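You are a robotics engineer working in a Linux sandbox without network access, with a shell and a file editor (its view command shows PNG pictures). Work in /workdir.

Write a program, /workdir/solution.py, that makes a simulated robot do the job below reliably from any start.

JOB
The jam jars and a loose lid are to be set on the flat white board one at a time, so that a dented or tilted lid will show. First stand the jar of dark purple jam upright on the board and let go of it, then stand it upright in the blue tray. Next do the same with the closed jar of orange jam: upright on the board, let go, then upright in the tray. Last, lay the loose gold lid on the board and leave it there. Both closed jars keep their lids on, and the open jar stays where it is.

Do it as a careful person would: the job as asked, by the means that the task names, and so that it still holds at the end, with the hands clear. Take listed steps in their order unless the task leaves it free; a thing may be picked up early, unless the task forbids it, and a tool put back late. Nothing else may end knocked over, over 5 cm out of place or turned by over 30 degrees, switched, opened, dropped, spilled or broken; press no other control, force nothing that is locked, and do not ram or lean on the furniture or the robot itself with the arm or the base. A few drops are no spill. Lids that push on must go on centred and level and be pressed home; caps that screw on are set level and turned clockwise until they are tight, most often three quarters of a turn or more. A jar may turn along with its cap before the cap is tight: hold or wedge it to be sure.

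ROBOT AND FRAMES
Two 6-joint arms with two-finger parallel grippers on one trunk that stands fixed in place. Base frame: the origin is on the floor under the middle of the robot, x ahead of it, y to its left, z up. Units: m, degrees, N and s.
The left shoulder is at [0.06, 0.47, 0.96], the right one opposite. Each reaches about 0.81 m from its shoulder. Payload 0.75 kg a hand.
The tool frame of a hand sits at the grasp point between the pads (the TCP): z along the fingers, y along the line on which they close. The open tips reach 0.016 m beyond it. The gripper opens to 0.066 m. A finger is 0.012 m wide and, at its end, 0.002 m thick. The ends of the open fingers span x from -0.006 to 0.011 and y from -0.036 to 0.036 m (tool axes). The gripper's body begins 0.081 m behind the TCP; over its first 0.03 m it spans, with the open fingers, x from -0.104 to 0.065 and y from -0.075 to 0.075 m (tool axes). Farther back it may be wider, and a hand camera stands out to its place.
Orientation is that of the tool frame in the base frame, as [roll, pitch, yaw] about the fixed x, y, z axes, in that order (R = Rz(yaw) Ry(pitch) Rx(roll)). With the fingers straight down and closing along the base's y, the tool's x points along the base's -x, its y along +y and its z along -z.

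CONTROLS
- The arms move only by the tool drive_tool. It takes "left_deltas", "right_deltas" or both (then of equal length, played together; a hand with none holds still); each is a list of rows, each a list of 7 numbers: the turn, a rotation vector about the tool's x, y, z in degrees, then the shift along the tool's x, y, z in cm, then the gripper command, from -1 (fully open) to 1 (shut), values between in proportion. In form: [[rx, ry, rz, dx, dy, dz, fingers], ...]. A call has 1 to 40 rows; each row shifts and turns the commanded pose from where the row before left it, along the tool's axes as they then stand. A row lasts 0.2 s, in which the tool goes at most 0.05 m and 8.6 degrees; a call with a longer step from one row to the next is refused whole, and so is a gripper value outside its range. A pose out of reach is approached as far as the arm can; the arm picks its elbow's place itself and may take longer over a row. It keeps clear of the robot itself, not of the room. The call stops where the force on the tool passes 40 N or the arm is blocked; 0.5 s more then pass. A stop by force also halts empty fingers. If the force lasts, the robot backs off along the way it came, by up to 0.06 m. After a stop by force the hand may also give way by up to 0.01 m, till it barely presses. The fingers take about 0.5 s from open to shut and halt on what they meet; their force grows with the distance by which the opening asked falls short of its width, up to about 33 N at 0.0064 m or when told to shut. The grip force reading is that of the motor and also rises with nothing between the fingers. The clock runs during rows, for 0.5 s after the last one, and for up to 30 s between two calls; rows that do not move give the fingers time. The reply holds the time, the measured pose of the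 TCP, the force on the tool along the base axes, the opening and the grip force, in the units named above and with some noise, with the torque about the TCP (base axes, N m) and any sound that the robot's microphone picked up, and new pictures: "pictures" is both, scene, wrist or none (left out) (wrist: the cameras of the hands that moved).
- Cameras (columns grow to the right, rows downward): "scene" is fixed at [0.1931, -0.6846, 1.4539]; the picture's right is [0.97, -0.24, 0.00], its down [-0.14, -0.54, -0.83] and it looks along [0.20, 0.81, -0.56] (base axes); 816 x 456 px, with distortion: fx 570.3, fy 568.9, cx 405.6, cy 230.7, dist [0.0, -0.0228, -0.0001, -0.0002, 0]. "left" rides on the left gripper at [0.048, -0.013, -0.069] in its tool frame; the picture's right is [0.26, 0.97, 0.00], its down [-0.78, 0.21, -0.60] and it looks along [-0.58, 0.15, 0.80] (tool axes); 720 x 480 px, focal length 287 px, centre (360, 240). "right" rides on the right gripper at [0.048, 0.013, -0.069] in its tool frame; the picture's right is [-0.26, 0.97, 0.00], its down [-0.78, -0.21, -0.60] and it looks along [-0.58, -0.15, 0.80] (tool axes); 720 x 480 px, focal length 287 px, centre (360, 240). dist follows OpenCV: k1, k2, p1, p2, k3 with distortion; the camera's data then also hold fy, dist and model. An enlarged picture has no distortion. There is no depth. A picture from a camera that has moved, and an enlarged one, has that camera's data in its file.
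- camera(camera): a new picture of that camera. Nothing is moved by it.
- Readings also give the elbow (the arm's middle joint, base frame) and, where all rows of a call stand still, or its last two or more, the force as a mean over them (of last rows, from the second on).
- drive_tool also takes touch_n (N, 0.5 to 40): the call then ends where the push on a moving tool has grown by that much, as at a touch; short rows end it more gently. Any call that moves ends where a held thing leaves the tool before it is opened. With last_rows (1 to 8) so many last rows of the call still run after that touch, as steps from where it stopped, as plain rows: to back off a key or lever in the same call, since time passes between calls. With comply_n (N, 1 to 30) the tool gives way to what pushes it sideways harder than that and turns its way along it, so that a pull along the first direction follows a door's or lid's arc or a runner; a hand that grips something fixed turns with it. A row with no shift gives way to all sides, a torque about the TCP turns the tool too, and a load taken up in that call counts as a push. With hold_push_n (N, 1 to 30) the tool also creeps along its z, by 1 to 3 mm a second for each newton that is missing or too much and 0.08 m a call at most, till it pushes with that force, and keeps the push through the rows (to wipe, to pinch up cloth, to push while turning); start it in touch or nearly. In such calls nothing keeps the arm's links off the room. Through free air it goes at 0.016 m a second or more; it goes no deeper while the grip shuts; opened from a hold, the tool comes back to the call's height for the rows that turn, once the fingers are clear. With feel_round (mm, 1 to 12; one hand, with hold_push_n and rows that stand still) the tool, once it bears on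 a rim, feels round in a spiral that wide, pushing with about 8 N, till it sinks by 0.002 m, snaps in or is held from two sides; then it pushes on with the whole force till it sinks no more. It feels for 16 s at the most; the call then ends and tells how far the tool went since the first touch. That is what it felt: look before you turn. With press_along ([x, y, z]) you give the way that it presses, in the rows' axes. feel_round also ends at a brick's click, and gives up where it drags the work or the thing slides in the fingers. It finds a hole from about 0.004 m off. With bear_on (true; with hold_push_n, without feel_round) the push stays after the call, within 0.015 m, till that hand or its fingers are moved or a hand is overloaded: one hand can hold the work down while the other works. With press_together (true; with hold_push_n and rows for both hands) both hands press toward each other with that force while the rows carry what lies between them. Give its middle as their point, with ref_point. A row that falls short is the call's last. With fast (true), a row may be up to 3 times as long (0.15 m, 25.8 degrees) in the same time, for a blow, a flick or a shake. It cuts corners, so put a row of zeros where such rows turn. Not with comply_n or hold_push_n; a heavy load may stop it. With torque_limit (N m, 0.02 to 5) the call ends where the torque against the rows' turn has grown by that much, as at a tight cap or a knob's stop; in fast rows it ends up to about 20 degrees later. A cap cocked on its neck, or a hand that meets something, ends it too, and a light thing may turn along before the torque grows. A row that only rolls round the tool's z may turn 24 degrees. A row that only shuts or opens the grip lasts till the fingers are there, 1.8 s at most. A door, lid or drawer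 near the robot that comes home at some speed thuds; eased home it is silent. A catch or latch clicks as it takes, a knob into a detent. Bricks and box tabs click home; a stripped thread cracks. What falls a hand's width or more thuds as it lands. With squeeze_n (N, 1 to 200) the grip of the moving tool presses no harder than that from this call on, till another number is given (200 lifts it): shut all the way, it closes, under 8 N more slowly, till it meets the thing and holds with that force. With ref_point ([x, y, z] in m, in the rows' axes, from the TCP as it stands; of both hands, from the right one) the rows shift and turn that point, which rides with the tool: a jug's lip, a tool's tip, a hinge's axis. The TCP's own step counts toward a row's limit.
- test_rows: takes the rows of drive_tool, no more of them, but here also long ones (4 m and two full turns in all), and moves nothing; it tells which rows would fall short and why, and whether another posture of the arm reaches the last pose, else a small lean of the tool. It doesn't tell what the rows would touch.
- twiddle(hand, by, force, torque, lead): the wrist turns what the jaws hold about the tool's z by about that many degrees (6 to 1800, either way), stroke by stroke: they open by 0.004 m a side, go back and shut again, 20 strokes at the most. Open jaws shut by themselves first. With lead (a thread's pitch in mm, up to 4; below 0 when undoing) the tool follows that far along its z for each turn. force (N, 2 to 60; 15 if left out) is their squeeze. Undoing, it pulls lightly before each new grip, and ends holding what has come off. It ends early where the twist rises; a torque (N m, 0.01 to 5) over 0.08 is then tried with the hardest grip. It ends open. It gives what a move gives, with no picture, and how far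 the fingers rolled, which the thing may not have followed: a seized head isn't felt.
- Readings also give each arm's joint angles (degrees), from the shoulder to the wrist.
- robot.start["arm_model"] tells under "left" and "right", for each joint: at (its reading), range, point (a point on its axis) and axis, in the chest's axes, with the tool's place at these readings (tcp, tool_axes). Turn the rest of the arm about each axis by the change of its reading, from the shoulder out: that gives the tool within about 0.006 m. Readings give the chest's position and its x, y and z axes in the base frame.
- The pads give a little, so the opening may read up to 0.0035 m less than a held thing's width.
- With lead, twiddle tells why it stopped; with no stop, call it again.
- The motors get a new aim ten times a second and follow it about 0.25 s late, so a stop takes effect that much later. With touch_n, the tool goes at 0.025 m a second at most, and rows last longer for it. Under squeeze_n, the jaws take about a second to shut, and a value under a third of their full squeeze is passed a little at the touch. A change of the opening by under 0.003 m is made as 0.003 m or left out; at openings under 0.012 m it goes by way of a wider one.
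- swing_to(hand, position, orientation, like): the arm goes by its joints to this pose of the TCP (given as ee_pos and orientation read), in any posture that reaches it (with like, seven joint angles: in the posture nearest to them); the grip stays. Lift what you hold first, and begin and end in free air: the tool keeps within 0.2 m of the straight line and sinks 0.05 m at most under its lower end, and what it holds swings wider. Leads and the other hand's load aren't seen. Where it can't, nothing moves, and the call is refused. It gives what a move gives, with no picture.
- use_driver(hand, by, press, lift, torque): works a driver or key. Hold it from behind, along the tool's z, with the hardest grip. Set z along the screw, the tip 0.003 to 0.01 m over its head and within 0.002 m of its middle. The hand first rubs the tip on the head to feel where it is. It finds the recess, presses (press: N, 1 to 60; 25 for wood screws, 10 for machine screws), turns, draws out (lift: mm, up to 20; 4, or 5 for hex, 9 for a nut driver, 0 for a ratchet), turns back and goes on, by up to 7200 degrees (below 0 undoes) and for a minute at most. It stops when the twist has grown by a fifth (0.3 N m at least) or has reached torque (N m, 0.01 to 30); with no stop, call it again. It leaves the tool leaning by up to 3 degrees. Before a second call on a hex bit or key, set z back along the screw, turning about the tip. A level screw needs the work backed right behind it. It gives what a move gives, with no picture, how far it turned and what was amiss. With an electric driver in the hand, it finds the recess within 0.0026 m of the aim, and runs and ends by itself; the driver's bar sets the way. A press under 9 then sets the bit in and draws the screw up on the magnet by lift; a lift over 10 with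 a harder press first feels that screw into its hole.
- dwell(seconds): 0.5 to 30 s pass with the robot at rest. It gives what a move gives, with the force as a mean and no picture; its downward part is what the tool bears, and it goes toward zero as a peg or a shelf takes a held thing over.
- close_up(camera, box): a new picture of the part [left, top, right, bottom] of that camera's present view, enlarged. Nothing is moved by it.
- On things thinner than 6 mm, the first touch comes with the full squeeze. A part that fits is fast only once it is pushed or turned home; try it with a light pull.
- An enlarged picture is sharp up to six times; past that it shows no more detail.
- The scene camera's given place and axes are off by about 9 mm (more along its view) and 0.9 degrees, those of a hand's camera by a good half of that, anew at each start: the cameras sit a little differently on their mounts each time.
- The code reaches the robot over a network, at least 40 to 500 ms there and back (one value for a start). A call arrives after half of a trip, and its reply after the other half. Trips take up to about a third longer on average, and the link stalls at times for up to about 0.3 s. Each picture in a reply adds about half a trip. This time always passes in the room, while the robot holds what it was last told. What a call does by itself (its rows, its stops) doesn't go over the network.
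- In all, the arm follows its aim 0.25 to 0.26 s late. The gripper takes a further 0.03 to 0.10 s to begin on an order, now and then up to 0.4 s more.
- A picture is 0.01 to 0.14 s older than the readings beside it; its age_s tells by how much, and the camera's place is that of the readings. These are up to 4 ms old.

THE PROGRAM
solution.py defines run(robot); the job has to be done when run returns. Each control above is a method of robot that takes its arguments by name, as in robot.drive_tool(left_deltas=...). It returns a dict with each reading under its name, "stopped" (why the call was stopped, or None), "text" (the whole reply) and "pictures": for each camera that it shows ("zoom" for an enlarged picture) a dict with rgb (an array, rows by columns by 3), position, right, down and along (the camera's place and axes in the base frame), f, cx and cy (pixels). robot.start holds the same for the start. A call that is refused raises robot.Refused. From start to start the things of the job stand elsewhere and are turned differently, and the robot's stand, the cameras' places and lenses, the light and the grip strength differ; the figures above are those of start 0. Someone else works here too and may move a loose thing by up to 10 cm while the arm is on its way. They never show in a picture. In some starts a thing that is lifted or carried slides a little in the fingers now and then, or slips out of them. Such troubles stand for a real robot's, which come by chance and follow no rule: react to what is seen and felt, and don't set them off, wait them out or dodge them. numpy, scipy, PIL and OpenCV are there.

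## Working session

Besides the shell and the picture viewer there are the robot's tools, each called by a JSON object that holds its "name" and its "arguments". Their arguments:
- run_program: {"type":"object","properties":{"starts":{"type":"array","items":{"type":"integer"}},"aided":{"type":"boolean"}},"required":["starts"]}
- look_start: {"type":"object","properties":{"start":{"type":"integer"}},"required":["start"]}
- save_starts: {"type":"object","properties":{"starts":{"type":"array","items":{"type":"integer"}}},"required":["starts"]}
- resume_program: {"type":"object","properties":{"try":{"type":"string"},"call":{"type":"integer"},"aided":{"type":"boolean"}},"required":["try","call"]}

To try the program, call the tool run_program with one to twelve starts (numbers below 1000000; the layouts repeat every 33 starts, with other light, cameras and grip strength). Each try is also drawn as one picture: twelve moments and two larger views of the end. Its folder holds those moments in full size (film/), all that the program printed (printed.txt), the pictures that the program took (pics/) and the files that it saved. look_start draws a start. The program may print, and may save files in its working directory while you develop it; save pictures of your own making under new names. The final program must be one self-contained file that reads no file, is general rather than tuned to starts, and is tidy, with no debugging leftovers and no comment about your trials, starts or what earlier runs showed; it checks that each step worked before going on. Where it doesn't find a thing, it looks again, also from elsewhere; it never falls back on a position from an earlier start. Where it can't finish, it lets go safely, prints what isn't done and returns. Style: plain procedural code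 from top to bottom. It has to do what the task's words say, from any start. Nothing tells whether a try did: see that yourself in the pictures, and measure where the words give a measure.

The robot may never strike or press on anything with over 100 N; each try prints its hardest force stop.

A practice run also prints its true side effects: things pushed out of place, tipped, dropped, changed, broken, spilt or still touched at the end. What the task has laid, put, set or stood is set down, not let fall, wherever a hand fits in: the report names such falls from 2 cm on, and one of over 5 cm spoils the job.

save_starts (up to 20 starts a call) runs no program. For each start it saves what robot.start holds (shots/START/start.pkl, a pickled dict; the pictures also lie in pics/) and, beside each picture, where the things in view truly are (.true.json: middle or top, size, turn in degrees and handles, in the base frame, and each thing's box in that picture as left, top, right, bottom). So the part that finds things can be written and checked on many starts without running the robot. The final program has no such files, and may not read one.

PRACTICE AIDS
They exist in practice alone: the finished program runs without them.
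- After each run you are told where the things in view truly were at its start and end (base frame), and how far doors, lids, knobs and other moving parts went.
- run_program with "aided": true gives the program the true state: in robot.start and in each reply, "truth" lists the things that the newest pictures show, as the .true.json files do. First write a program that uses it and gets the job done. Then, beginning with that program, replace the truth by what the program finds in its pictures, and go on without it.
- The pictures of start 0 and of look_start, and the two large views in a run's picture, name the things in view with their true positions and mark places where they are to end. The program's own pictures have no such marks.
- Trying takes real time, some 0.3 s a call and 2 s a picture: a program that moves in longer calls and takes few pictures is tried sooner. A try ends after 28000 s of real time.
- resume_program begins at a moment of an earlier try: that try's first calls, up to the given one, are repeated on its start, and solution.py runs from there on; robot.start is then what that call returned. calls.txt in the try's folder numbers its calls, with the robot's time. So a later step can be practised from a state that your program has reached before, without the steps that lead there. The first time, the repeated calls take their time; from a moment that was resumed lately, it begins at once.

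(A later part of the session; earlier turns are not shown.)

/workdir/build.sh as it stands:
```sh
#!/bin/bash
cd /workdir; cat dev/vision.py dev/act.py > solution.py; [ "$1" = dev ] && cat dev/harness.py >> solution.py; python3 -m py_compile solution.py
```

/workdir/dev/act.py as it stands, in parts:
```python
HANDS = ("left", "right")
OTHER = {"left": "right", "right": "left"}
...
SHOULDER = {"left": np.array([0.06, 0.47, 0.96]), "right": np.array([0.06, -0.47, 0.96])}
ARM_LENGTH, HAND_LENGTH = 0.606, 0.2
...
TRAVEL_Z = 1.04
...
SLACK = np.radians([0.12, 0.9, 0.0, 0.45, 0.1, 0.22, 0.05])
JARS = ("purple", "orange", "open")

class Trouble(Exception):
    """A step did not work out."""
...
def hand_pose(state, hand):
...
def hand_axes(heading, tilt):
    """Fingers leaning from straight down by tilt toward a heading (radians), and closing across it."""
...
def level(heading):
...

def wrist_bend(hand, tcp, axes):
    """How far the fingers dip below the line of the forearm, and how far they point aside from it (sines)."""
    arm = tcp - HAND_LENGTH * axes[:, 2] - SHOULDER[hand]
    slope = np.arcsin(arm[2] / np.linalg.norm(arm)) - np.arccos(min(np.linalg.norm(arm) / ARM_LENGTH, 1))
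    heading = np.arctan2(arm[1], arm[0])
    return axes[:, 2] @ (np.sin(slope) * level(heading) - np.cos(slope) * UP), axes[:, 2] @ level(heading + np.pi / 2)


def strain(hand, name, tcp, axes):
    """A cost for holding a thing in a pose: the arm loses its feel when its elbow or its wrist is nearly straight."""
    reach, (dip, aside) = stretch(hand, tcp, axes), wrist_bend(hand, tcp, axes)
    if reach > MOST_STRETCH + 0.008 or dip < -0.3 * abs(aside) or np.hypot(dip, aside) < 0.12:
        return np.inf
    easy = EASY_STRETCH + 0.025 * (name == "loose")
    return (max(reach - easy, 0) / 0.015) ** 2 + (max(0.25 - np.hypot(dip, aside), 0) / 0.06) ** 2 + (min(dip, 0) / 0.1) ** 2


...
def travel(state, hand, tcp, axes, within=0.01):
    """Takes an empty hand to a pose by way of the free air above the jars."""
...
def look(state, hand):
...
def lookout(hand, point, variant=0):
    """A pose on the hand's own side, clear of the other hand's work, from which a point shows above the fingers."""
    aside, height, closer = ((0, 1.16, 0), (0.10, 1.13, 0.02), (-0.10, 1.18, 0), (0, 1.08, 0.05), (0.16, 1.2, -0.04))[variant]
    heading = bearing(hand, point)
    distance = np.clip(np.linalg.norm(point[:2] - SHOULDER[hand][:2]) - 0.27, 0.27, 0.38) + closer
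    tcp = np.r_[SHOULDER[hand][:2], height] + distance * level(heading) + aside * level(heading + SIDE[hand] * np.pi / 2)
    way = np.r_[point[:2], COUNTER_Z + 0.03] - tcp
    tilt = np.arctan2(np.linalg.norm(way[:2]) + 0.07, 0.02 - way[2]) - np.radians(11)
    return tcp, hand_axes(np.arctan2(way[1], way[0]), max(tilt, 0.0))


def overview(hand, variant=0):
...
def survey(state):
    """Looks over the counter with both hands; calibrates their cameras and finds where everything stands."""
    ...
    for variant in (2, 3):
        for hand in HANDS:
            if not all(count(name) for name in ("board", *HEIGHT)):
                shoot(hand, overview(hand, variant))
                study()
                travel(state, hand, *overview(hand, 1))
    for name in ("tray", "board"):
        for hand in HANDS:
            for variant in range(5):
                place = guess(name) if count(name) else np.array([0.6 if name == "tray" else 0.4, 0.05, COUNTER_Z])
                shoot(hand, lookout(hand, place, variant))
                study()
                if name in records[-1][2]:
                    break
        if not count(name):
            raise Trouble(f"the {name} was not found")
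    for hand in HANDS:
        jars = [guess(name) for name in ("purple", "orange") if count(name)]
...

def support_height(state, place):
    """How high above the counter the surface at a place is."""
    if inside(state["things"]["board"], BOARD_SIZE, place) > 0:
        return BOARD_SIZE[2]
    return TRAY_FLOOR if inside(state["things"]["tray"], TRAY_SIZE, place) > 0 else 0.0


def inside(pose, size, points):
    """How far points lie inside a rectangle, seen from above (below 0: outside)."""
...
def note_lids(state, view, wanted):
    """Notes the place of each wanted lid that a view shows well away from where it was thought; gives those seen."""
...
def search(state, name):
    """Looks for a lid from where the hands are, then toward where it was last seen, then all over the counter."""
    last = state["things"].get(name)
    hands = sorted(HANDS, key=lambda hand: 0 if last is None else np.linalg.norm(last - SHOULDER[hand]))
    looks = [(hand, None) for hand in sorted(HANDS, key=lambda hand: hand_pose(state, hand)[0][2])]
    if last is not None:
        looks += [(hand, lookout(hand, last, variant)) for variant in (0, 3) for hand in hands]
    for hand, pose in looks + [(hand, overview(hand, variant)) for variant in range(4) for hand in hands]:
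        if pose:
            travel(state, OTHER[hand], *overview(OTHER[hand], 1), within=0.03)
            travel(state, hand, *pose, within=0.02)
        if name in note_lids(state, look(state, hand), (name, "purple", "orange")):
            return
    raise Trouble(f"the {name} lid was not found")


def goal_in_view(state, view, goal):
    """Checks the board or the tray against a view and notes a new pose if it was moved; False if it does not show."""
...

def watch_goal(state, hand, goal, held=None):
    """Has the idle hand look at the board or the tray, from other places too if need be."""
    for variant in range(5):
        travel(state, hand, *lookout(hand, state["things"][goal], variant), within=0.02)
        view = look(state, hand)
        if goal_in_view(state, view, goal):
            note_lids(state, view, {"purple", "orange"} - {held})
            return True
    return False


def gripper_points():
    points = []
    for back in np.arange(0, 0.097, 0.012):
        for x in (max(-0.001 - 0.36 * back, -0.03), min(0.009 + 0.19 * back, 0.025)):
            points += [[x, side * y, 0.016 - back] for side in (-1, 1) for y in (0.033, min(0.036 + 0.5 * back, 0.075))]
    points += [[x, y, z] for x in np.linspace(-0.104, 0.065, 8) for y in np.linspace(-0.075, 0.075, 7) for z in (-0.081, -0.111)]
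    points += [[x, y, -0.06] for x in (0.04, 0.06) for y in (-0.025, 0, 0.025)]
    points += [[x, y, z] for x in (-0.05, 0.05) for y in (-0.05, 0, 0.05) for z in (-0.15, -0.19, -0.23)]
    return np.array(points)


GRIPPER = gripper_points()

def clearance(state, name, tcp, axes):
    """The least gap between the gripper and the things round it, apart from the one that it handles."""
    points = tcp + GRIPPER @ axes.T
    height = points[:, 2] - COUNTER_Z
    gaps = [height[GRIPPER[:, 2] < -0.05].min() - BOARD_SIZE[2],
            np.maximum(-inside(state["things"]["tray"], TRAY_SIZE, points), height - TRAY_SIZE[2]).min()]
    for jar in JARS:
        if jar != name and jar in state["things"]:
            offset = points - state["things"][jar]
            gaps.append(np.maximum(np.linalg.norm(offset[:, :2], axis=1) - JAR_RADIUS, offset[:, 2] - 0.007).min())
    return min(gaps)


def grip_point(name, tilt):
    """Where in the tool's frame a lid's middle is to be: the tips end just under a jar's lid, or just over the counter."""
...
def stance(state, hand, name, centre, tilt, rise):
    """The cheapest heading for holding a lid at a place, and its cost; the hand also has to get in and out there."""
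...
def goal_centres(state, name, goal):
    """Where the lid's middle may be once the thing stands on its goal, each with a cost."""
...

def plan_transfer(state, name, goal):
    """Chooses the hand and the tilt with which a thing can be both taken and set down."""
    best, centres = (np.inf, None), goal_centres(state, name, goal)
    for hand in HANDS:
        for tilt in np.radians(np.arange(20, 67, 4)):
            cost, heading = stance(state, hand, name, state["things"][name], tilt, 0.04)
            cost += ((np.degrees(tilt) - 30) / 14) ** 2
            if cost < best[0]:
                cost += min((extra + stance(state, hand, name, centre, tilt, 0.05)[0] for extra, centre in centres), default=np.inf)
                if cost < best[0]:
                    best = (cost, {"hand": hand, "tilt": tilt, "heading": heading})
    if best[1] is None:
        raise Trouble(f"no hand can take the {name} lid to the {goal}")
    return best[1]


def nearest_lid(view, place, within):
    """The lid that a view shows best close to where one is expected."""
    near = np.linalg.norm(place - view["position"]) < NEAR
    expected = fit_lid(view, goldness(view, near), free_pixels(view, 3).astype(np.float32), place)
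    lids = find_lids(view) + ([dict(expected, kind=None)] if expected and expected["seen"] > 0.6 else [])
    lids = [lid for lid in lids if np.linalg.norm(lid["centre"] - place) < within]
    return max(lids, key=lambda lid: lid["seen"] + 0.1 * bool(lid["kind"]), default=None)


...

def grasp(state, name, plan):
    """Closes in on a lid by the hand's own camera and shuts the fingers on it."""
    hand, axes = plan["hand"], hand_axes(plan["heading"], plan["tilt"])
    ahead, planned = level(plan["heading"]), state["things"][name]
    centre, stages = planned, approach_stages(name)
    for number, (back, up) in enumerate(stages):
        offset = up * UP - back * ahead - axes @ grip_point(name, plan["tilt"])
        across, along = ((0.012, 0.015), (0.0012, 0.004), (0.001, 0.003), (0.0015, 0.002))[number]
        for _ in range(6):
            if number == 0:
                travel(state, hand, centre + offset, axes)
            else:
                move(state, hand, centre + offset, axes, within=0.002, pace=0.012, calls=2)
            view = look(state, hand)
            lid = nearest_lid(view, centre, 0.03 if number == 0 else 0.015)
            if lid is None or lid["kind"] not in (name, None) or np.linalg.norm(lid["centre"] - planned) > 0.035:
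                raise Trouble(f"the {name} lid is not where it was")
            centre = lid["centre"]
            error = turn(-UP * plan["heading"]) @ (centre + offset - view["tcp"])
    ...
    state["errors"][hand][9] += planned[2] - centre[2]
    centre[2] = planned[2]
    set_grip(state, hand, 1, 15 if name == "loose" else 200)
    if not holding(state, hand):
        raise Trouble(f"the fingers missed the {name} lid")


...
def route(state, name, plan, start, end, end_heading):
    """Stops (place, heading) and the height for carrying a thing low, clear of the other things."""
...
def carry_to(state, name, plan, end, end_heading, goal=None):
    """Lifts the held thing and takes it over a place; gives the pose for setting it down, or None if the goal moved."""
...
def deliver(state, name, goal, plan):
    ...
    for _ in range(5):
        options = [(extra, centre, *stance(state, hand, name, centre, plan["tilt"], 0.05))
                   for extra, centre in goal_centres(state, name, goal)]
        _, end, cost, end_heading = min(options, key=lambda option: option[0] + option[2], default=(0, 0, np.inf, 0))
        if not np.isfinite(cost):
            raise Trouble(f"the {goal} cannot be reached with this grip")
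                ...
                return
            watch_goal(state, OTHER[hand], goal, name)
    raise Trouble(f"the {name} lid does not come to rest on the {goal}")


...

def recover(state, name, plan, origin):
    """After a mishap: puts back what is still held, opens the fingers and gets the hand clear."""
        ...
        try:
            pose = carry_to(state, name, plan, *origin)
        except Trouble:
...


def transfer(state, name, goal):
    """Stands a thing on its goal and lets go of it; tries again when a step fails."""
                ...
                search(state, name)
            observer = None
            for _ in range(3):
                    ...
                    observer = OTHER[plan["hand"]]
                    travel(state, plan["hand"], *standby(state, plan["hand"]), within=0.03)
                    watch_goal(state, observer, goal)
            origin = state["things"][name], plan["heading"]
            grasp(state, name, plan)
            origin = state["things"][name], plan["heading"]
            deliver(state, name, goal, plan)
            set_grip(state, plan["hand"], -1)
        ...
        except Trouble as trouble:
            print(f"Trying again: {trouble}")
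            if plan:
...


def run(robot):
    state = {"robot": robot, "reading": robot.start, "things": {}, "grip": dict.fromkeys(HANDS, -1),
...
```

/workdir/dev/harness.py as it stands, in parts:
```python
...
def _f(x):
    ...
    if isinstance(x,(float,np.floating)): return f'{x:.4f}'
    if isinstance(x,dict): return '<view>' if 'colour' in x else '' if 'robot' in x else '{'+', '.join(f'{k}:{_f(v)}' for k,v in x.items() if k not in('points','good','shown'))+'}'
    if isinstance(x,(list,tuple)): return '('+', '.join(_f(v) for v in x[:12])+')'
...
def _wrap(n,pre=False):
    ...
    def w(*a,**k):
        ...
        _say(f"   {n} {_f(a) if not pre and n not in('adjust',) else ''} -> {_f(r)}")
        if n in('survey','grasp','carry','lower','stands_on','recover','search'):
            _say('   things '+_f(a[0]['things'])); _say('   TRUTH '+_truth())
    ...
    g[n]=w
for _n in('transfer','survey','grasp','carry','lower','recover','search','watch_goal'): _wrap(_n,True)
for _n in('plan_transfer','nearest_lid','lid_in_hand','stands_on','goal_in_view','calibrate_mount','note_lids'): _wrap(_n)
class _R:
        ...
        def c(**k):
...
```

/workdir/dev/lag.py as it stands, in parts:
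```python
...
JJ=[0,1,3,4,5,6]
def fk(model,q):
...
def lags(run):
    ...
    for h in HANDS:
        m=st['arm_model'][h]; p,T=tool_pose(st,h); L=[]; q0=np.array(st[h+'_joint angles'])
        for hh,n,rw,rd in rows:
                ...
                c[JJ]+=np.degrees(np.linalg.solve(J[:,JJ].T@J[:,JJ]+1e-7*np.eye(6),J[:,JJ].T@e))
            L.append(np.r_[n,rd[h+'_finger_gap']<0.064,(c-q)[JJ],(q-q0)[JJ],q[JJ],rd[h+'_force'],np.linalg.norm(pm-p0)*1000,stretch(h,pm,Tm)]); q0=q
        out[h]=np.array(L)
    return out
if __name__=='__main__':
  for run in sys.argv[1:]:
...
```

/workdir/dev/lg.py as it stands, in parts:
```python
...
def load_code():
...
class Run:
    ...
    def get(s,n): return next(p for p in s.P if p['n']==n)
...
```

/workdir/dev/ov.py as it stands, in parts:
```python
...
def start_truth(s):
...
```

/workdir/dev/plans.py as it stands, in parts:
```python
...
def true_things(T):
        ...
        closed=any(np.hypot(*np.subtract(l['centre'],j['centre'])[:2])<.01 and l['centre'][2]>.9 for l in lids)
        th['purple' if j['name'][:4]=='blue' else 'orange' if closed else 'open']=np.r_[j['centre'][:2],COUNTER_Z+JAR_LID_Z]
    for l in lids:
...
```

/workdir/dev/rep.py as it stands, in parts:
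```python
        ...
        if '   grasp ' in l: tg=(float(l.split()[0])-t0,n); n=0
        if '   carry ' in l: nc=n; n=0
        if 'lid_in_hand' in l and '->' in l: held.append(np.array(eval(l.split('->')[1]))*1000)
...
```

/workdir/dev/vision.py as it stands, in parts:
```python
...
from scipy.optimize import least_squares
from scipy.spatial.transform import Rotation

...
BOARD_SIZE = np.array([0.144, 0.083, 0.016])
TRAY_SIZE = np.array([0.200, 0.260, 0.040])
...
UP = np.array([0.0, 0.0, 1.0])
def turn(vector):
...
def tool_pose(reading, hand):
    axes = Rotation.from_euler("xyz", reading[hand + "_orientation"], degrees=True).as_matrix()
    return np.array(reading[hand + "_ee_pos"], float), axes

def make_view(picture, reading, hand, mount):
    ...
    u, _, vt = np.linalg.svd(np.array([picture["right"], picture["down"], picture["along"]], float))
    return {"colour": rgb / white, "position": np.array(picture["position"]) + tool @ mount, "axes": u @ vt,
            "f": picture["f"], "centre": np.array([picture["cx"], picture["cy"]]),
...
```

```bash
cd /workdir && python3 - <<'EOF'
s=open('dev/act.py').read()
s=s.replace('''                    travel(state, plan["hand"], *standby(state, plan["hand"]), within=0.03)
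''','')
s=s.replace('''            origin = state["things"][name], plan["heading"]
            grasp(state, name, plan)
            origin = state["things"][name], plan["heading"]
''','''            grasp(state, name, plan)
''')
s=s.replace('recover(state, name, plan, origin)','recover(state, name, plan)').replace("def recover(state, name, plan, origin)","def recover(state, name, plan)")
s=s.replace('carry_to(state, name, plan, *origin)','carry_to(state, name, plan, *plan["origin"])')
s=s.replace('''    centre[2] = planned[2]
''','''    centre[2] = planned[2]
    plan["origin"] = centre, plan["heading"]
''')
open('dev/act.py','w').write(s)
EOF
cat > dev/selfc.py <<'EOF'
import sys; sys.path.insert(0,'/workdir/dev')
from plans import *
from scipy.spatial.distance import cdist
def cloud(h,p,ax):
    w=p-.2*ax[:,2]; arm=w-SHOULDER[h]; sl=np.arcsin(arm[2]/np.linalg.norm(arm))-np.arccos(min(np.linalg.norm(arm)/.606,1))
    f=np.cos(sl)*level(np.arctan2(arm[1],arm[0]))+np.sin(sl)*UP
    return np.r_[p+GRIPPER@ax.T, w-np.linspace(0,.3,8)[:,None]*f]
for s in range(20):
    st={'things':true_things(start_truth(s))}; out=[]
    for name,goal in [("purple","board"),("purple","tray"),("orange","board"),("orange","tray"),("loose","board")]:
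        pl=plan_transfer(st,name,goal); h,t=pl['hand'],pl['tilt']
        _,end,cost,eh=min([(e,c,*stance(st,h,name,c,t,0.05)) for e,c in goal_centres(st,name,goal)],key=lambda o:o[0]+o[2])
        poses=[(p-hand_axes(hd,t)@grip_point(name,t),hand_axes(hd,t)) for p,hd in route(st,name,pl,st['things'][name],end,eh)]
        for p,ax in (poses[0],poses[-1]): poses.append((np.r_[p[:2]-0.06*np.cross(ax[:,1],UP)[:2],TRAVEL_Z],ax))
        W=np.concatenate([cloud(h,*p) for p in poses])
        d=[cdist(W,cloud(OTHER[h],*lookout(OTHER[h],st['things'][goal],v))).min() for v in range(5)]+[cdist(W,cloud(OTHER[h],*overview(OTHER[h],1))).min()]
        if min(d)<0.09: out.append(f"{name[0]}{goal[0]} {h[0]} {[int(x*1000) for x in d]}")
        st['things'][name]=end
    print(s,' | '.join(out))
EOF
python3 dev/selfc.py
```

```text
0 
1 ob r [142, 156, 156, 88, 255, 156] | lb r [145, 158, 156, 74, 263, 146]
2 ob l [80, 60, 119, 28, 162, 181] | ot r [128, 209, 75, 89, 298, 197]
3 ob l [73, 54, 127, 23, 157, 167] | lb r [143, 160, 149, 69, 266, 146]
4 lb l [46, 36, 117, 8, 97, 133]
5 pt l [112, 195, 41, 72, 285, 185] | ot r [155, 220, 88, 114, 313, 239]
6 ob l [97, 57, 149, 50, 159, 191] | lb r [146, 171, 146, 72, 276, 137]
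7 ob r [103, 148, 104, 44, 248, 129] | lb l [47, 36, 118, 9, 96, 133]
8 pt l [93, 175, 27, 52, 265, 188] | ot r [153, 216, 88, 111, 309, 218]
9 ot r [150, 219, 80, 109, 312, 212]
10 pt r [98, 184, 28, 58, 272, 165] | ob r [129, 140, 152, 77, 242, 160] | lb r [144, 158, 151, 72, 268, 171]
11 ob l [86, 70, 121, 36, 174, 193]
12 ob l [116, 75, 173, 70, 175, 221] | lb l [48, 36, 119, 10, 94, 133]
13 ob l [73, 53, 129, 23, 155, 166] | lb r [137, 156, 142, 60, 263, 146]
14 ob l [100, 41, 158, 45, 145, 193] | lb r [121, 151, 123, 38, 258, 129]
15 ob l [53, 45, 101, 6, 157, 163] | lb r [122, 148, 126, 40, 256, 143]
16 pt l [124, 196, 85, 90, 286, 215] | ot l [124, 196, 85, 90, 286, 215]
17 
18 ot r [124, 211, 48, 86, 298, 169] | lb r [149, 168, 151, 75, 271, 137]
19 ob r [124, 144, 139, 68, 245, 147] | lb r [134, 154, 138, 56, 262, 147]
```

```bash
cd /workdir && python3 - <<'EOF'
s=open('dev/act.py').read()
def rep(a,b,new):
    global s
    i=s.index(a); j=s.index(b,i); s=s[:i]+new+s[j:]
def sub(a,b):
    global s
    assert a in s,a; s=s.replace(a,b)
rep('def wrist_bend','def strain','''def forearm(hand, tcp, axes):
    """The direction from the elbow to the wrist in a pose."""
    arm = tcp - HAND_LENGTH * axes[:, 2] - SHOULDER[hand]
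    slope = np.arcsin(arm[2] / np.linalg.norm(arm)) - np.arccos(min(np.linalg.norm(arm) / ARM_LENGTH, 1))
    return np.cos(slope) * level(np.arctan2(arm[1], arm[0])) + np.sin(slope) * UP


def wrist_bend(hand, tcp, axes):
    """How far the fingers dip below the line of the forearm, and how far they point aside from it (sines)."""
    along = forearm(hand, tcp, axes)
    aside = np.cross(UP, along) / np.linalg.norm(along[:2])
    return axes[:, 2] @ np.cross(aside, along), axes[:, 2] @ aside


''')
sub('''    aside, height, closer = ((0, 1.16, 0), (0.10, 1.13, 0.02), (-0.10, 1.18, 0), (0, 1.08, 0.05), (0.16, 1.2, -0.04))[variant]
''','''    aside, height, closer = LOOKOUTS[variant]
''')
sub('''JARS = (''','''LOOKOUTS = ((0, 1.16, 0), (0, 1.17, -0.06), (-0.10, 1.18, 0), (0.10, 1.13, 0.02), (0, 1.08, 0.05), (0.16, 1.2, -0.04))
JARS = (''')
sub('''            for variant in range(5):
                place = guess''','''            for variant in (0, 3, 2, 4, 5):
                place = guess''')
sub("lookout(hand, last, variant)) for variant in (0, 3)","lookout(hand, last, variant)) for variant in (0, 4)")
rep('def watch_goal','def gripper_points','')
sub('''def clearance(''','''def arm_points(hand, tcp, axes):
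    elbow = np.linspace(0, ARM_LENGTH / 2, 8)[:, None] * forearm(hand, tcp, axes)
    return np.r_[tcp + GRIPPER @ axes.T, tcp - HAND_LENGTH * axes[:, 2] - elbow]


def watch_goal(state, goal, plan, held=None):
    """Has the idle hand look at the board or the tray, from a place that is out of the working hand's way."""
    hand, worker = OTHER[plan["hand"]], plan["hand"]
    busy = np.concatenate([arm_points(worker, *pose) for pose in plan["poses"] + [hand_pose(state, worker)]])
    poses = [lookout(hand, state["things"][goal], variant) for variant in range(len(LOOKOUTS))]
    poses = [pose for pose in poses if cdist(arm_points(hand, *pose), busy).min() > 0.085] + [overview(hand, 1)]
    for pose in poses:
        travel(state, hand, *pose, within=0.02)
        view = look(state, hand)
        if goal_in_view(state, view, goal):
            note_lids(state, view, {"purple", "orange"} - {held})
            return


def clearance(''')
rep('def plan_transfer','def nearest_lid','''def best_end(state, hand, name, centres, tilt):
    """The cost, the lid's place and the hand's heading of the easiest way to set a thing down."""
    options = [(extra, centre, *stance(state, hand, name, centre, tilt, 0.05)) for extra, centre in centres]
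    return min(((extra + cost, centre, heading) for extra, centre, cost, heading in options),
               key=lambda option: option[0], default=(np.inf, None, None))


def plan_transfer(state, name, goal):
    """Chooses the hand and the tilt with which a thing can be both taken and set down."""
    best, start, centres = (np.inf,), state["things"][name], goal_centres(state, name, goal)
    for hand in HANDS:
        for tilt in np.radians(np.arange(20, 67, 4)):
            cost, heading = stance(state, hand, name, start, tilt, 0.04)
            cost += ((np.degrees(tilt) - 30) / 14) ** 2
            if cost < best[0]:
                end_cost, end, end_heading = best_end(state, hand, name, centres, tilt)
                if cost + end_cost < best[0]:
                    best = (cost + end_cost, hand, tilt, [(start, heading), (end, end_heading)])
    if not np.isfinite(best[0]):
        raise Trouble(f"no hand can take the {name} lid to the {goal}")
    _, hand, tilt, ends = best
    poses = [(np.r_[place[:2], z] - back * level(heading), hand_axes(heading, tilt))
             for place, heading in ends for z, back in ((place[2], 0), (TRAVEL_Z, 0), (TRAVEL_Z, 0.07))]
    return {"hand": hand, "tilt": tilt, "heading": ends[0][1], "poses": poses}


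''')
rep('        options = [(extra, centre, *stance(state, hand, name, centre, plan["tilt"], 0.05))','        if not np.isfinite(cost):','''        cost, end, end_heading = best_end(state, hand, name, goal_centres(state, name, goal), plan["tilt"])
''')
sub('watch_goal(state, OTHER[hand], goal, name)','watch_goal(state, goal, plan, name)')
rep('            observer = None','            grasp(state, name, plan)','''            watched = None
            for _ in range(3):
                plan = plan_transfer(state, name, goal)
                if watched != (plan["hand"], *state["things"][goal], *state["things"][name]):
                    watched = (plan["hand"], *state["things"][goal], *state["things"][name])
                    watch_goal(state, goal, plan)
''')
sub('''            if lid is None or lid["kind"] not in''','''            if lid is None and number == 3:
                lid = {"centre": centre, "kind": name}
            if lid is None or lid["kind"] not in''')
s=s[:s.index('def run(robot)')]+'''def in_place(state, name, goal):
    """Looks once more whether a thing stands on its goal."""
    search(state, name)
    size = BOARD_SIZE if goal == "board" else TRAY_SIZE
    return inside(state["things"][goal], size, state["things"][name]) > 0.015


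def park(state):
    for hand in sorted(HANDS, key=lambda hand: -hand_pose(state, hand)[0][2]):
        travel(state, hand, *overview(hand, 1), within=0.03)


def run(robot):
    state = {"robot": robot, "reading": robot.start, "arms": robot.start["arm_model"], "things": {},
             "grip": dict.fromkeys(HANDS, -1), "mount": dict.fromkeys(HANDS, np.zeros(3)),
             "errors": dict.fromkeys(HANDS, np.zeros(13)), "slack": dict.fromkeys(HANDS, np.zeros(7))}
    steps = [("purple", "board"), ("purple", "tray"), ("orange", "board"), ("orange", "tray"), ("loose", "board")]
    try:
        survey(state)
        for _ in range(3):
            while steps:
                transfer(state, *steps[0])
                steps.pop(0)
            park(state)
            steps = [step for step in dict(purple="tray", orange="tray", loose="board").items() if not in_place(state, *step)]
            if not steps:
                break
    except (Trouble, robot.Refused) as trouble:
        print(f"Stopped: {trouble}")
    print(f"Not done: {steps}" if steps else "Done.")
    try:
        park(state)
    except (Trouble, robot.Refused) as trouble:
        print(f"The hands are not parked: {trouble}")
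'''
open('dev/act.py','w').write(s)
s=open('dev/vision.py').read()
sub("from scipy.spatial.transform","from scipy.spatial.distance import cdist\nfrom scipy.spatial.transform")
open('dev/vision.py','w').write(s)
s=open('dev/harness.py').read()
sub("if n in('survey','grasp','carry',","if n in('survey','grasp','deliver',")
sub("('transfer','survey','grasp','carry','lower','recover','search','watch_goal')","('transfer','survey','grasp','deliver','carry_to','lower','recover','search','watch_goal')")
sub("'calibrate_mount','note_lids')","'calibrate_mount','note_lids','in_place')")
sub("not in('points','good','shown')","not in('points','good','shown','poses','origin')")
open('dev/harness.py','w').write(s)
EOF
sed -i "s/'   carry ' in l/'   carry_to ' in l/" dev/rep.py; ./build.sh dev; python3 dev/plans.py 2 4 14; python3 -m pyflakes solution.py 2>&1 | head
```

```text
2 l28 408/34,0>491/41,-0 h30 | l56 395/1,14>517/12,-0 h54 | l52 524/18,-0>408/8,13 h30 | r64 519/4,15>548/8,-14 h54 | r44 324/-3,-12>550/25,0 h30
4 l28 361/32,0>403/36,0 h30 | l40 358/20,-0>504/29,-0 h54 | l52 518/17,0>319/3,15 h30 | l48 333/10,14>517/23,12 h54 | l40 549/28,-0>321/5,11 h30
14 l28 415/34,-0>420/37,0 h30 | l36 390/27,0>505/34,-0 h54 | l40 520/31,0>375/21,-0 h30 | l56 322/-3,-16>528/16,26 h70 | r36 342/9,-10>541/32,-0 h30
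1.9507255554199219
python3.13: No module named pyflakes
```

```bash
cd /workdir && cat > dev/mock.py <<'EOF'
"""logic test: ideal arms, truth vision. usage: mock.py layout[:event] ...  events: m<name> (moved at approach), s (slip), g<goal> (goal moved in carry)"""
import sys; sys.path.insert(0,'/workdir/dev')
from plans import true_things,start_truth,pickle,np,load_code
from lag import fk,JJ
from scipy.spatial.transform import Rotation
import time
def trial(s,ev='',seed=0,verbose=False):
    g=load_code(); rng=np.random.default_rng(seed); st0=pickle.load(open(f'/workdir/shots/{s}/start.pkl','rb')); W=true_things(start_truth(s)); turn=g['turn']; CZ=g['COUNTER_Z']; H=g['HEIGHT']
    A={h:dict(q=np.array(st0[h+'_joint angles'],float),cmd=g['tool_pose'](st0,h),held=None,gap=.066,F=0) for h in g['HANDS']}; hist=[]; N=dict(calls=0,ev=[e for e in ev.split(',') if e],maxq=0,minbend=99,hits=set())
    sup=lambda p:g['support_height']({'things':W},p)
    def shift(n):
        for _ in range(300):
            a=rng.uniform(0,6.28); p=W[n].copy(); p[:2]+=rng.uniform(.05,.1)*np.array([np.cos(a),np.sin(a)])
            r={'board':.075,'tray':.15}.get(n,.04)
            if p[0]>.3 and all((g['inside'](W[o],g[o.upper()+'_SIZE'],p)<-r-.005) if o in('board','tray') else np.linalg.norm(W[o][:2]-p[:2])>r+.045 for o in W if o!=n):
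                if n in H: p[2]=CZ+sup(p)+H[n]
                W[n]=p; hist.append(f'MOVED {n}'); return
    class R:
        start=st0
        class Refused(Exception): pass
        def drive_tool(self,squeeze_n=None,**k):
            (key,rows),=k.items(); h=key.split('_')[0]; a=A[h]; m=st0['arm_model'][h]; p,T=a['cmd']; N['calls']+=1; assert 1<=len(rows)<=40
            for r in np.array(rows):
                assert np.linalg.norm(r[:3])<=8.6 and np.linalg.norm(r[3:6])<=5,r
                p=p+T@r[3:6]/100; T=T@turn(np.radians(r[:3])); want=p.copy(); a['F']=0
                if a['held']:
                    n,loc=a['held']; c=p+T@loc; low=CZ+sup(c)+H[n]-c[2]
                    if low>0: want[2]+=low; a['F']=5+500*low
                for it in range(6):
                    pc,Tc,J=fk(m,a['q']); e=np.r_[want-pc,Rotation.from_matrix(T@Tc.T).as_rotvec()]; J=J[:,JJ]
                    a['q'][JJ]+=np.degrees(np.linalg.solve(J.T@J+1e-5*np.eye(6),J.T@e))
                N['maxq']=max(N['maxq'],abs(a['q'][4]),abs(a['q'][6])); pc,Tc,_=fk(m,a['q'])
                if a['held']: W[a['held'][0]]=pc+Tc@a['held'][1]
                P=pc+g['GRIPPER']@Tc.T
                for n in g['JARS']:
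                    d=P-W[n]
                    if (np.maximum(np.linalg.norm(d[:,:2],axis=1)-np.where(d[:,2]>-.018,.03,.036),d[:,2]-.007)<-0.001).any(): N['hits'].add(n)
                    if a['held'] and a['held'][0]!=n and np.linalg.norm((W[a['held'][0]]-W[n])[:2])<.066 and W[a['held'][0]][2]-H[a['held'][0]]<W[n][2]+.007: N['hits'].add('carried>'+n)
            a['cmd']=p,T
            def drop(w):
                n=a['held'][0]; z=CZ+sup(W[n])+H[n]; hist.append(f"{w} {n[0]}>{ {0:'c',.016:'B',.004:'T'}[sup(W[n])]}{(W[n][2]-z)*1000:.0f}"); W[n][2]=z; a['held']=None
            if r[6]>0 and a['gap']>.065:
                a['gap']=0
                for n in H:
                    loc=Tc.T@(W[n]-pc)
                    if np.linalg.norm(loc-[0,0,.006])<.012: a['held']=n,loc*[1,0,1]; a['gap']=.06; hist.append(h[0]); a['since']=N['calls']
            if r[6]<0:
                a['gap']=.066
                if a['held']: drop('put')
            for e in N['ev'][:1]:
                if e[0]=='m' and not a['held'] and np.linalg.norm(pc-W[e[1:]])<.12: shift(e[1:]); N['ev'].pop(0)
                if e[0]=='o' and pc[2]<1.0: shift(e[1:]); N['ev'].pop(0)
                if a['held'] and N['calls']-a['since']>=8:
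                    if e[0]=='s' and a['held'][0]==e[1:]: drop('SLIP'); a['gap']=0; N['ev'].pop(0)
                    if e[0]=='g' and (e[1:]=='board')==(sum(x=='l' or x=='r' for x in hist)%2==1): shift(e[1:]); N['ev'].pop(0)
            return {h+'_ee_pos':pc.tolist(),h+'_orientation':Rotation.from_matrix(Tc).as_euler('xyz',degrees=True).tolist(),h+'_joint angles':a['q'].tolist(),h+'_finger_gap':a['gap'],h+'_force':[0,0,a['F']],'stopped':None}
    def look(state,h):
        g['drive'](state,h,np.zeros((1,6))); p,T=g['hand_pose'](state,h); sg=-g['SIDE'][h]
        return dict(tcp=p,tool=T,position=p+T@[.048,.013*sg,-.069],axes=np.array([[-.26*sg,.97,0],[-.78,-.21*sg,-.6],[-.58,-.15*sg,.8]])@T.T,f=287,centre=np.array([360,240]))
    def vis(v,p): u=g['project'](v,p); return 30<u[0]<690 and 20<u[1]<300 and np.linalg.norm(p-v['position'])<.6
    def goal_in_view(state,v,goal):
        if not vis(v,np.r_[W[goal][:2],CZ]): return False
        if np.linalg.norm(W[goal]-state['things'][goal])>.008: state['things'][goal]=W[goal].copy()
        return True
    def survey(state): state['things'].update({k:v.copy() for k,v in W.items()}); g['park'](state)
    g.update(look=look,survey=survey,goal_in_view=goal_in_view,fit_lid=lambda *a:None,goldness=lambda *a:0,free_pixels=lambda *a:np.zeros(1),
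      find_open_jar=lambda v,c:W['open'].copy() if vis(v,W['open']) else None,
      find_lids=lambda v:[dict(centre=W[n].copy(),axis=np.array([0,0,1.]),fit=1,seen=1,kind=n) for n in H if vis(v,W[n])],print=lambda t:hist.append('<'+t.replace('Trying again: ','')+'>'))
    t=time.time(); g['run'](R())
    print(s,ev,' '.join(hist),'| calls',N['calls'],'maxq',round(N['maxq']),'HITS '+str(N['hits']) if N['hits'] else '',f'{time.time()-t:.0f}s')
if __name__=='__main__':
    for a in sys.argv[1:]:
        a=a.split(':')+['','0']; trial(int(a[0]),a[1],int(a[2] or 0))
EOF
(python3 dev/mock.py 0 2 4 14 3:mpurple 5:morange 7:mloose 12:mloose:1 & python3 dev/mock.py 9 18 6:spurple 8:sorange 10:sloose 11:gboard 13:gtray 16:gtray:2; wait) 2>&1 | cut -c1-260
```

```text
9  <the left hand did not line up with the purple lid> <the left hand did not line up with the purple lid> <the left hand did not line up with the purple lid> <the left hand did not line up with the purple lid> <the left hand did not line up with the purple li
18  <the left hand did not line up with the purple lid> <the left hand did not line up with the purple lid> <the left hand did not line up with the purple lid> <the left hand did not line up with the purple lid> <the left hand did not line up with the purple l
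Traceback (most recent call last):
  File "/workdir/dev/mock.py", line 73, in <module>
    a=a.split(':')+['','0']; trial(int(a[0]),a[1],int(a[2] or 0))
                             ~~~~~^^^^^^^^^^^^^^^^^^^^^^^^^^^^^^^
  File "/workdir/dev/mock.py", line 69, in trial
    t=time.time(); g['run'](R())
                   ~~~~~~~~^^^^^
  File "code", line 1185, in run
  File "/workdir/dev/mock.py", line 65, in survey
    def survey(state): state['things'].update({k:v.copy() for k,v in W.items()}); g['park'](state)
                                                                                  ~~~~~~~~~^^^^^^^
  File "code", line 1176, in park
  File "code", line 585, in travel
  File "code", line 565, in move
  File "code", line 557, in step_toward
  File "code", line 530, in drive
  File "/workdir/dev/mock.py", line 36, in drive_tool
    d=P-W[n]
        ~^^^
KeyError: 'open'
0  <the left hand did not line up with the purple lid> <the left hand did not line up with the purple lid> <the left hand did not line up with the purple lid> <the left hand did not line up with the purple lid> <the left hand did not line up with the purple li
2  <the left hand did not line up with the purple lid> <the left hand did not line up with the purple lid> <the left hand did not line up with the purple lid> <the left hand did not line up with the purple lid> <the left hand did not line up with the purple li
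4  l put p>B0 <the left hand did not line up with the purple lid> <the left hand did not line up with the purple lid> <the left hand did not line up with the purple lid> <the left hand did not line up with the purple lid> <the left hand did not line up with th
14  <the left hand did not line up with the purple lid> <the left hand did not line up with the purple lid> <the left hand did not line up with the purple lid> <the left hand did not line up with the purple lid> <the left hand did not line up with the purple l
3 mpurple MOVED purple <the purple lid is not where it was> <the left hand did not line up with the purple lid> <the left hand did not line up with the purple lid> <the left hand did not line up with the purple lid> <the left hand did not line up with the purp
5 morange <the left hand did not line up with the purple lid> <the left hand did not line up with the purple lid> <the left hand did not line up with the purple lid> <the left hand did not line up with the purple lid> <the left hand did not line up with the pu
7 mloose <the left hand did not line up with the purple lid> <the left hand did not line up with the purple lid> <the left hand did not line up with the purple lid> <the left hand did not line up with the purple lid> <the left hand did not line up with the pur
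12 mloose l put p>B0 l put p>T0 <the left hand did not line up with the orange lid> <the left hand did not line up with the orange lid> <the left hand did not line up with the orange lid> <the left hand did not line up with the orange lid> <the left hand did n
```

```bash
cd /workdir && python3 - <<'EOF'
s=open('dev/mock.py').read()
s=s.replace("W=true_things(start_truth(s));","W=true_things(start_truth(s)); W.setdefault('open',np.array([.6,-.25,.939]));")
s=s.replace("A={h:dict(q=np.array(st0[h+'_joint angles'],float),","A={h:dict(q=np.array(st0[h+'_joint angles'],float),qc=np.array(st0[h+'_joint angles'],float),")
old=s[s.index("want=p.copy()"):s.index("                N['maxq']")]
new='''a['F']=0
                def ik(q,want,T):
                    for it in range(4):
                        pc,Tc,J=fk(m,q); e=np.r_[want-pc,Rotation.from_matrix(T@Tc.T).as_rotvec()]; J=J[:,JJ]
                        q[JJ]+=np.degrees(np.linalg.solve(J.T@J+1e-5*np.eye(6),J.T@e))
                ik(a['qc'],p,T); b=np.degrees(g['SLACK'])*1.15; a['q']=np.clip(a['q'],a['qc']-b,a['qc']+b)
                if a['held']:
                    pc,Tc,_=fk(m,a['q']); n,loc=a['held']; c=pc+Tc@loc; low=CZ+sup(c)+H[n]-c[2]
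                    if low>0: ik(a['q'],pc+[0,0,low],Tc); a['F']=5+500*low
'''
s=s.replace(old,new)
open('dev/mock.py','w').write(s)
EOF
(python3 dev/mock.py 0 2 4 14 3:mpurple 5:morange 7:mloose 12:mloose:1 & python3 dev/mock.py 9 18 6:spurple 8:sorange 10:sloose 11:gboard 13:gtray 16:gtray:2; wait) 2>&1 | cut -c1-260
```

```text
0  l put p>B0 l put p>T-0 r put o>B-0 l put o>T0 r put l>B-0 <Done.> | calls 250 maxq 57  2s
2  l put p>B-0 l put p>T-0 l put o>B-0 r put o>T-0 r put l>B-0 <Done.> | calls 258 maxq 122  2s
4  l put p>B-0 l put p>T-0 l put o>B0 l put o>T-0 l put l>B-0 <Done.> | calls 301 maxq 93 HITS {'orange'} 2s
14  l put p>B0 l put p>T-0 l put o>B-0 l put o>T-0 r put l>B0 <Done.> | calls 290 maxq 115  2s
3 mpurple MOVED purple <the purple lid is not where it was> l put p>B0 l put p>T0 l put o>B0 l put o>T0 r put l>B-0 <Done.> | calls 274 maxq 111  3s
5 morange l put p>B0 MOVED orange l put p>T0 r put o>B-0 r put o>T0 r put l>B-0 <Done.> | calls 244 maxq 59  2s
7 mloose l put p>B0 l put p>T0 r put o>B0 l put o>T0 MOVED loose <the loose lid is not where it was> r put l>B0 <Done.> | calls 303 maxq 106  2s
12 mloose l put p>B-0 l put p>T0 l put o>B0 l put o>T0 MOVED loose <the loose lid is not where it was> l put l>B0 <Done.> | calls 289 maxq 118  3s
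9  l put p>B-0 l put p>T0 r put o>B-0 r put o>T-0 r put l>B0 <Done.> | calls 252 maxq 104  3s
18  l put p>B0 l put p>T-0 r put o>B-0 r put o>T-0 r put l>B-0 <Done.> | calls 264 maxq 105  3s
6 spurple l SLIP p>c30 <the purple lid slipped out of the fingers> l put p>B0 l put p>T-0 l put o>B0 l put o>T-0 r put l>B0 <Done.> | calls 272 maxq 85  2s
8 sorange l put p>B0 l put p>T-0 r SLIP o>c30 <the orange lid slipped out of the fingers> r put o>B-0 r put o>T0 r put l>B0 <Done.> | calls 271 maxq 59  2s
10 sloose l put p>B-0 r put p>T0 r put o>B-0 l put o>T-0 r SLIP l>c30 <the loose lid slipped out of the fingers> r put l>B0 <Done.> | calls 282 maxq 59  2s
11 gboard l MOVED board put p>B0 l put p>T-0 l put o>B0 l put o>T-0 r put l>B-0 <Done.> | calls 280 maxq 86  2s
13 gtray l put p>B0 l MOVED tray put p>T-0 l put o>B-0 l put o>T-0 r put l>B0 <Done.> | calls 287 maxq 112  3s
16 gtray l put p>B0 l MOVED tray put p>T-0 r put o>B0 l put o>T-0 r put l>B0 <Done.> | calls 278 maxq 79  3s
```

```bash
cd /workdir && python3 - <<'EOF'
s=open('dev/mock.py').read()
old=s[s.index("                    if (np.maximum(np.linalg.norm(d[:,:2]"):s.index("                    if a['held'] and a['held'][0]!=n")]
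new='''                    pen=np.maximum(np.linalg.norm(d[:,:2],axis=1)-np.where(d[:,2]>-.018,.03,.036),d[:,2]-.007)
                    if pen.min()<-0.001:
                        import traceback; fr=[f.name for f in traceback.extract_stack() if f.filename=='code'][1:-3]
                        N['hits'].add((n,len(hist),'>'.join(fr[1:]),round(-pen.min()*1000),tuple((g['GRIPPER'][pen.argmin()]*1000).round().astype(int).tolist())))
'''
s=s.replace(old,new)
open('dev/mock.py','w').write(s)
EOF
python3 dev/mock.py 4 | cut -c1-500
```

```text
4  l put p>B-0 l put p>T-0 l put o>B0 l put o>T-0 l put l>B-0 <Done.> | calls 301 maxq 93 HITS {('orange', 6, 'back_away', 3, (9, -33, 16))} 2s
```

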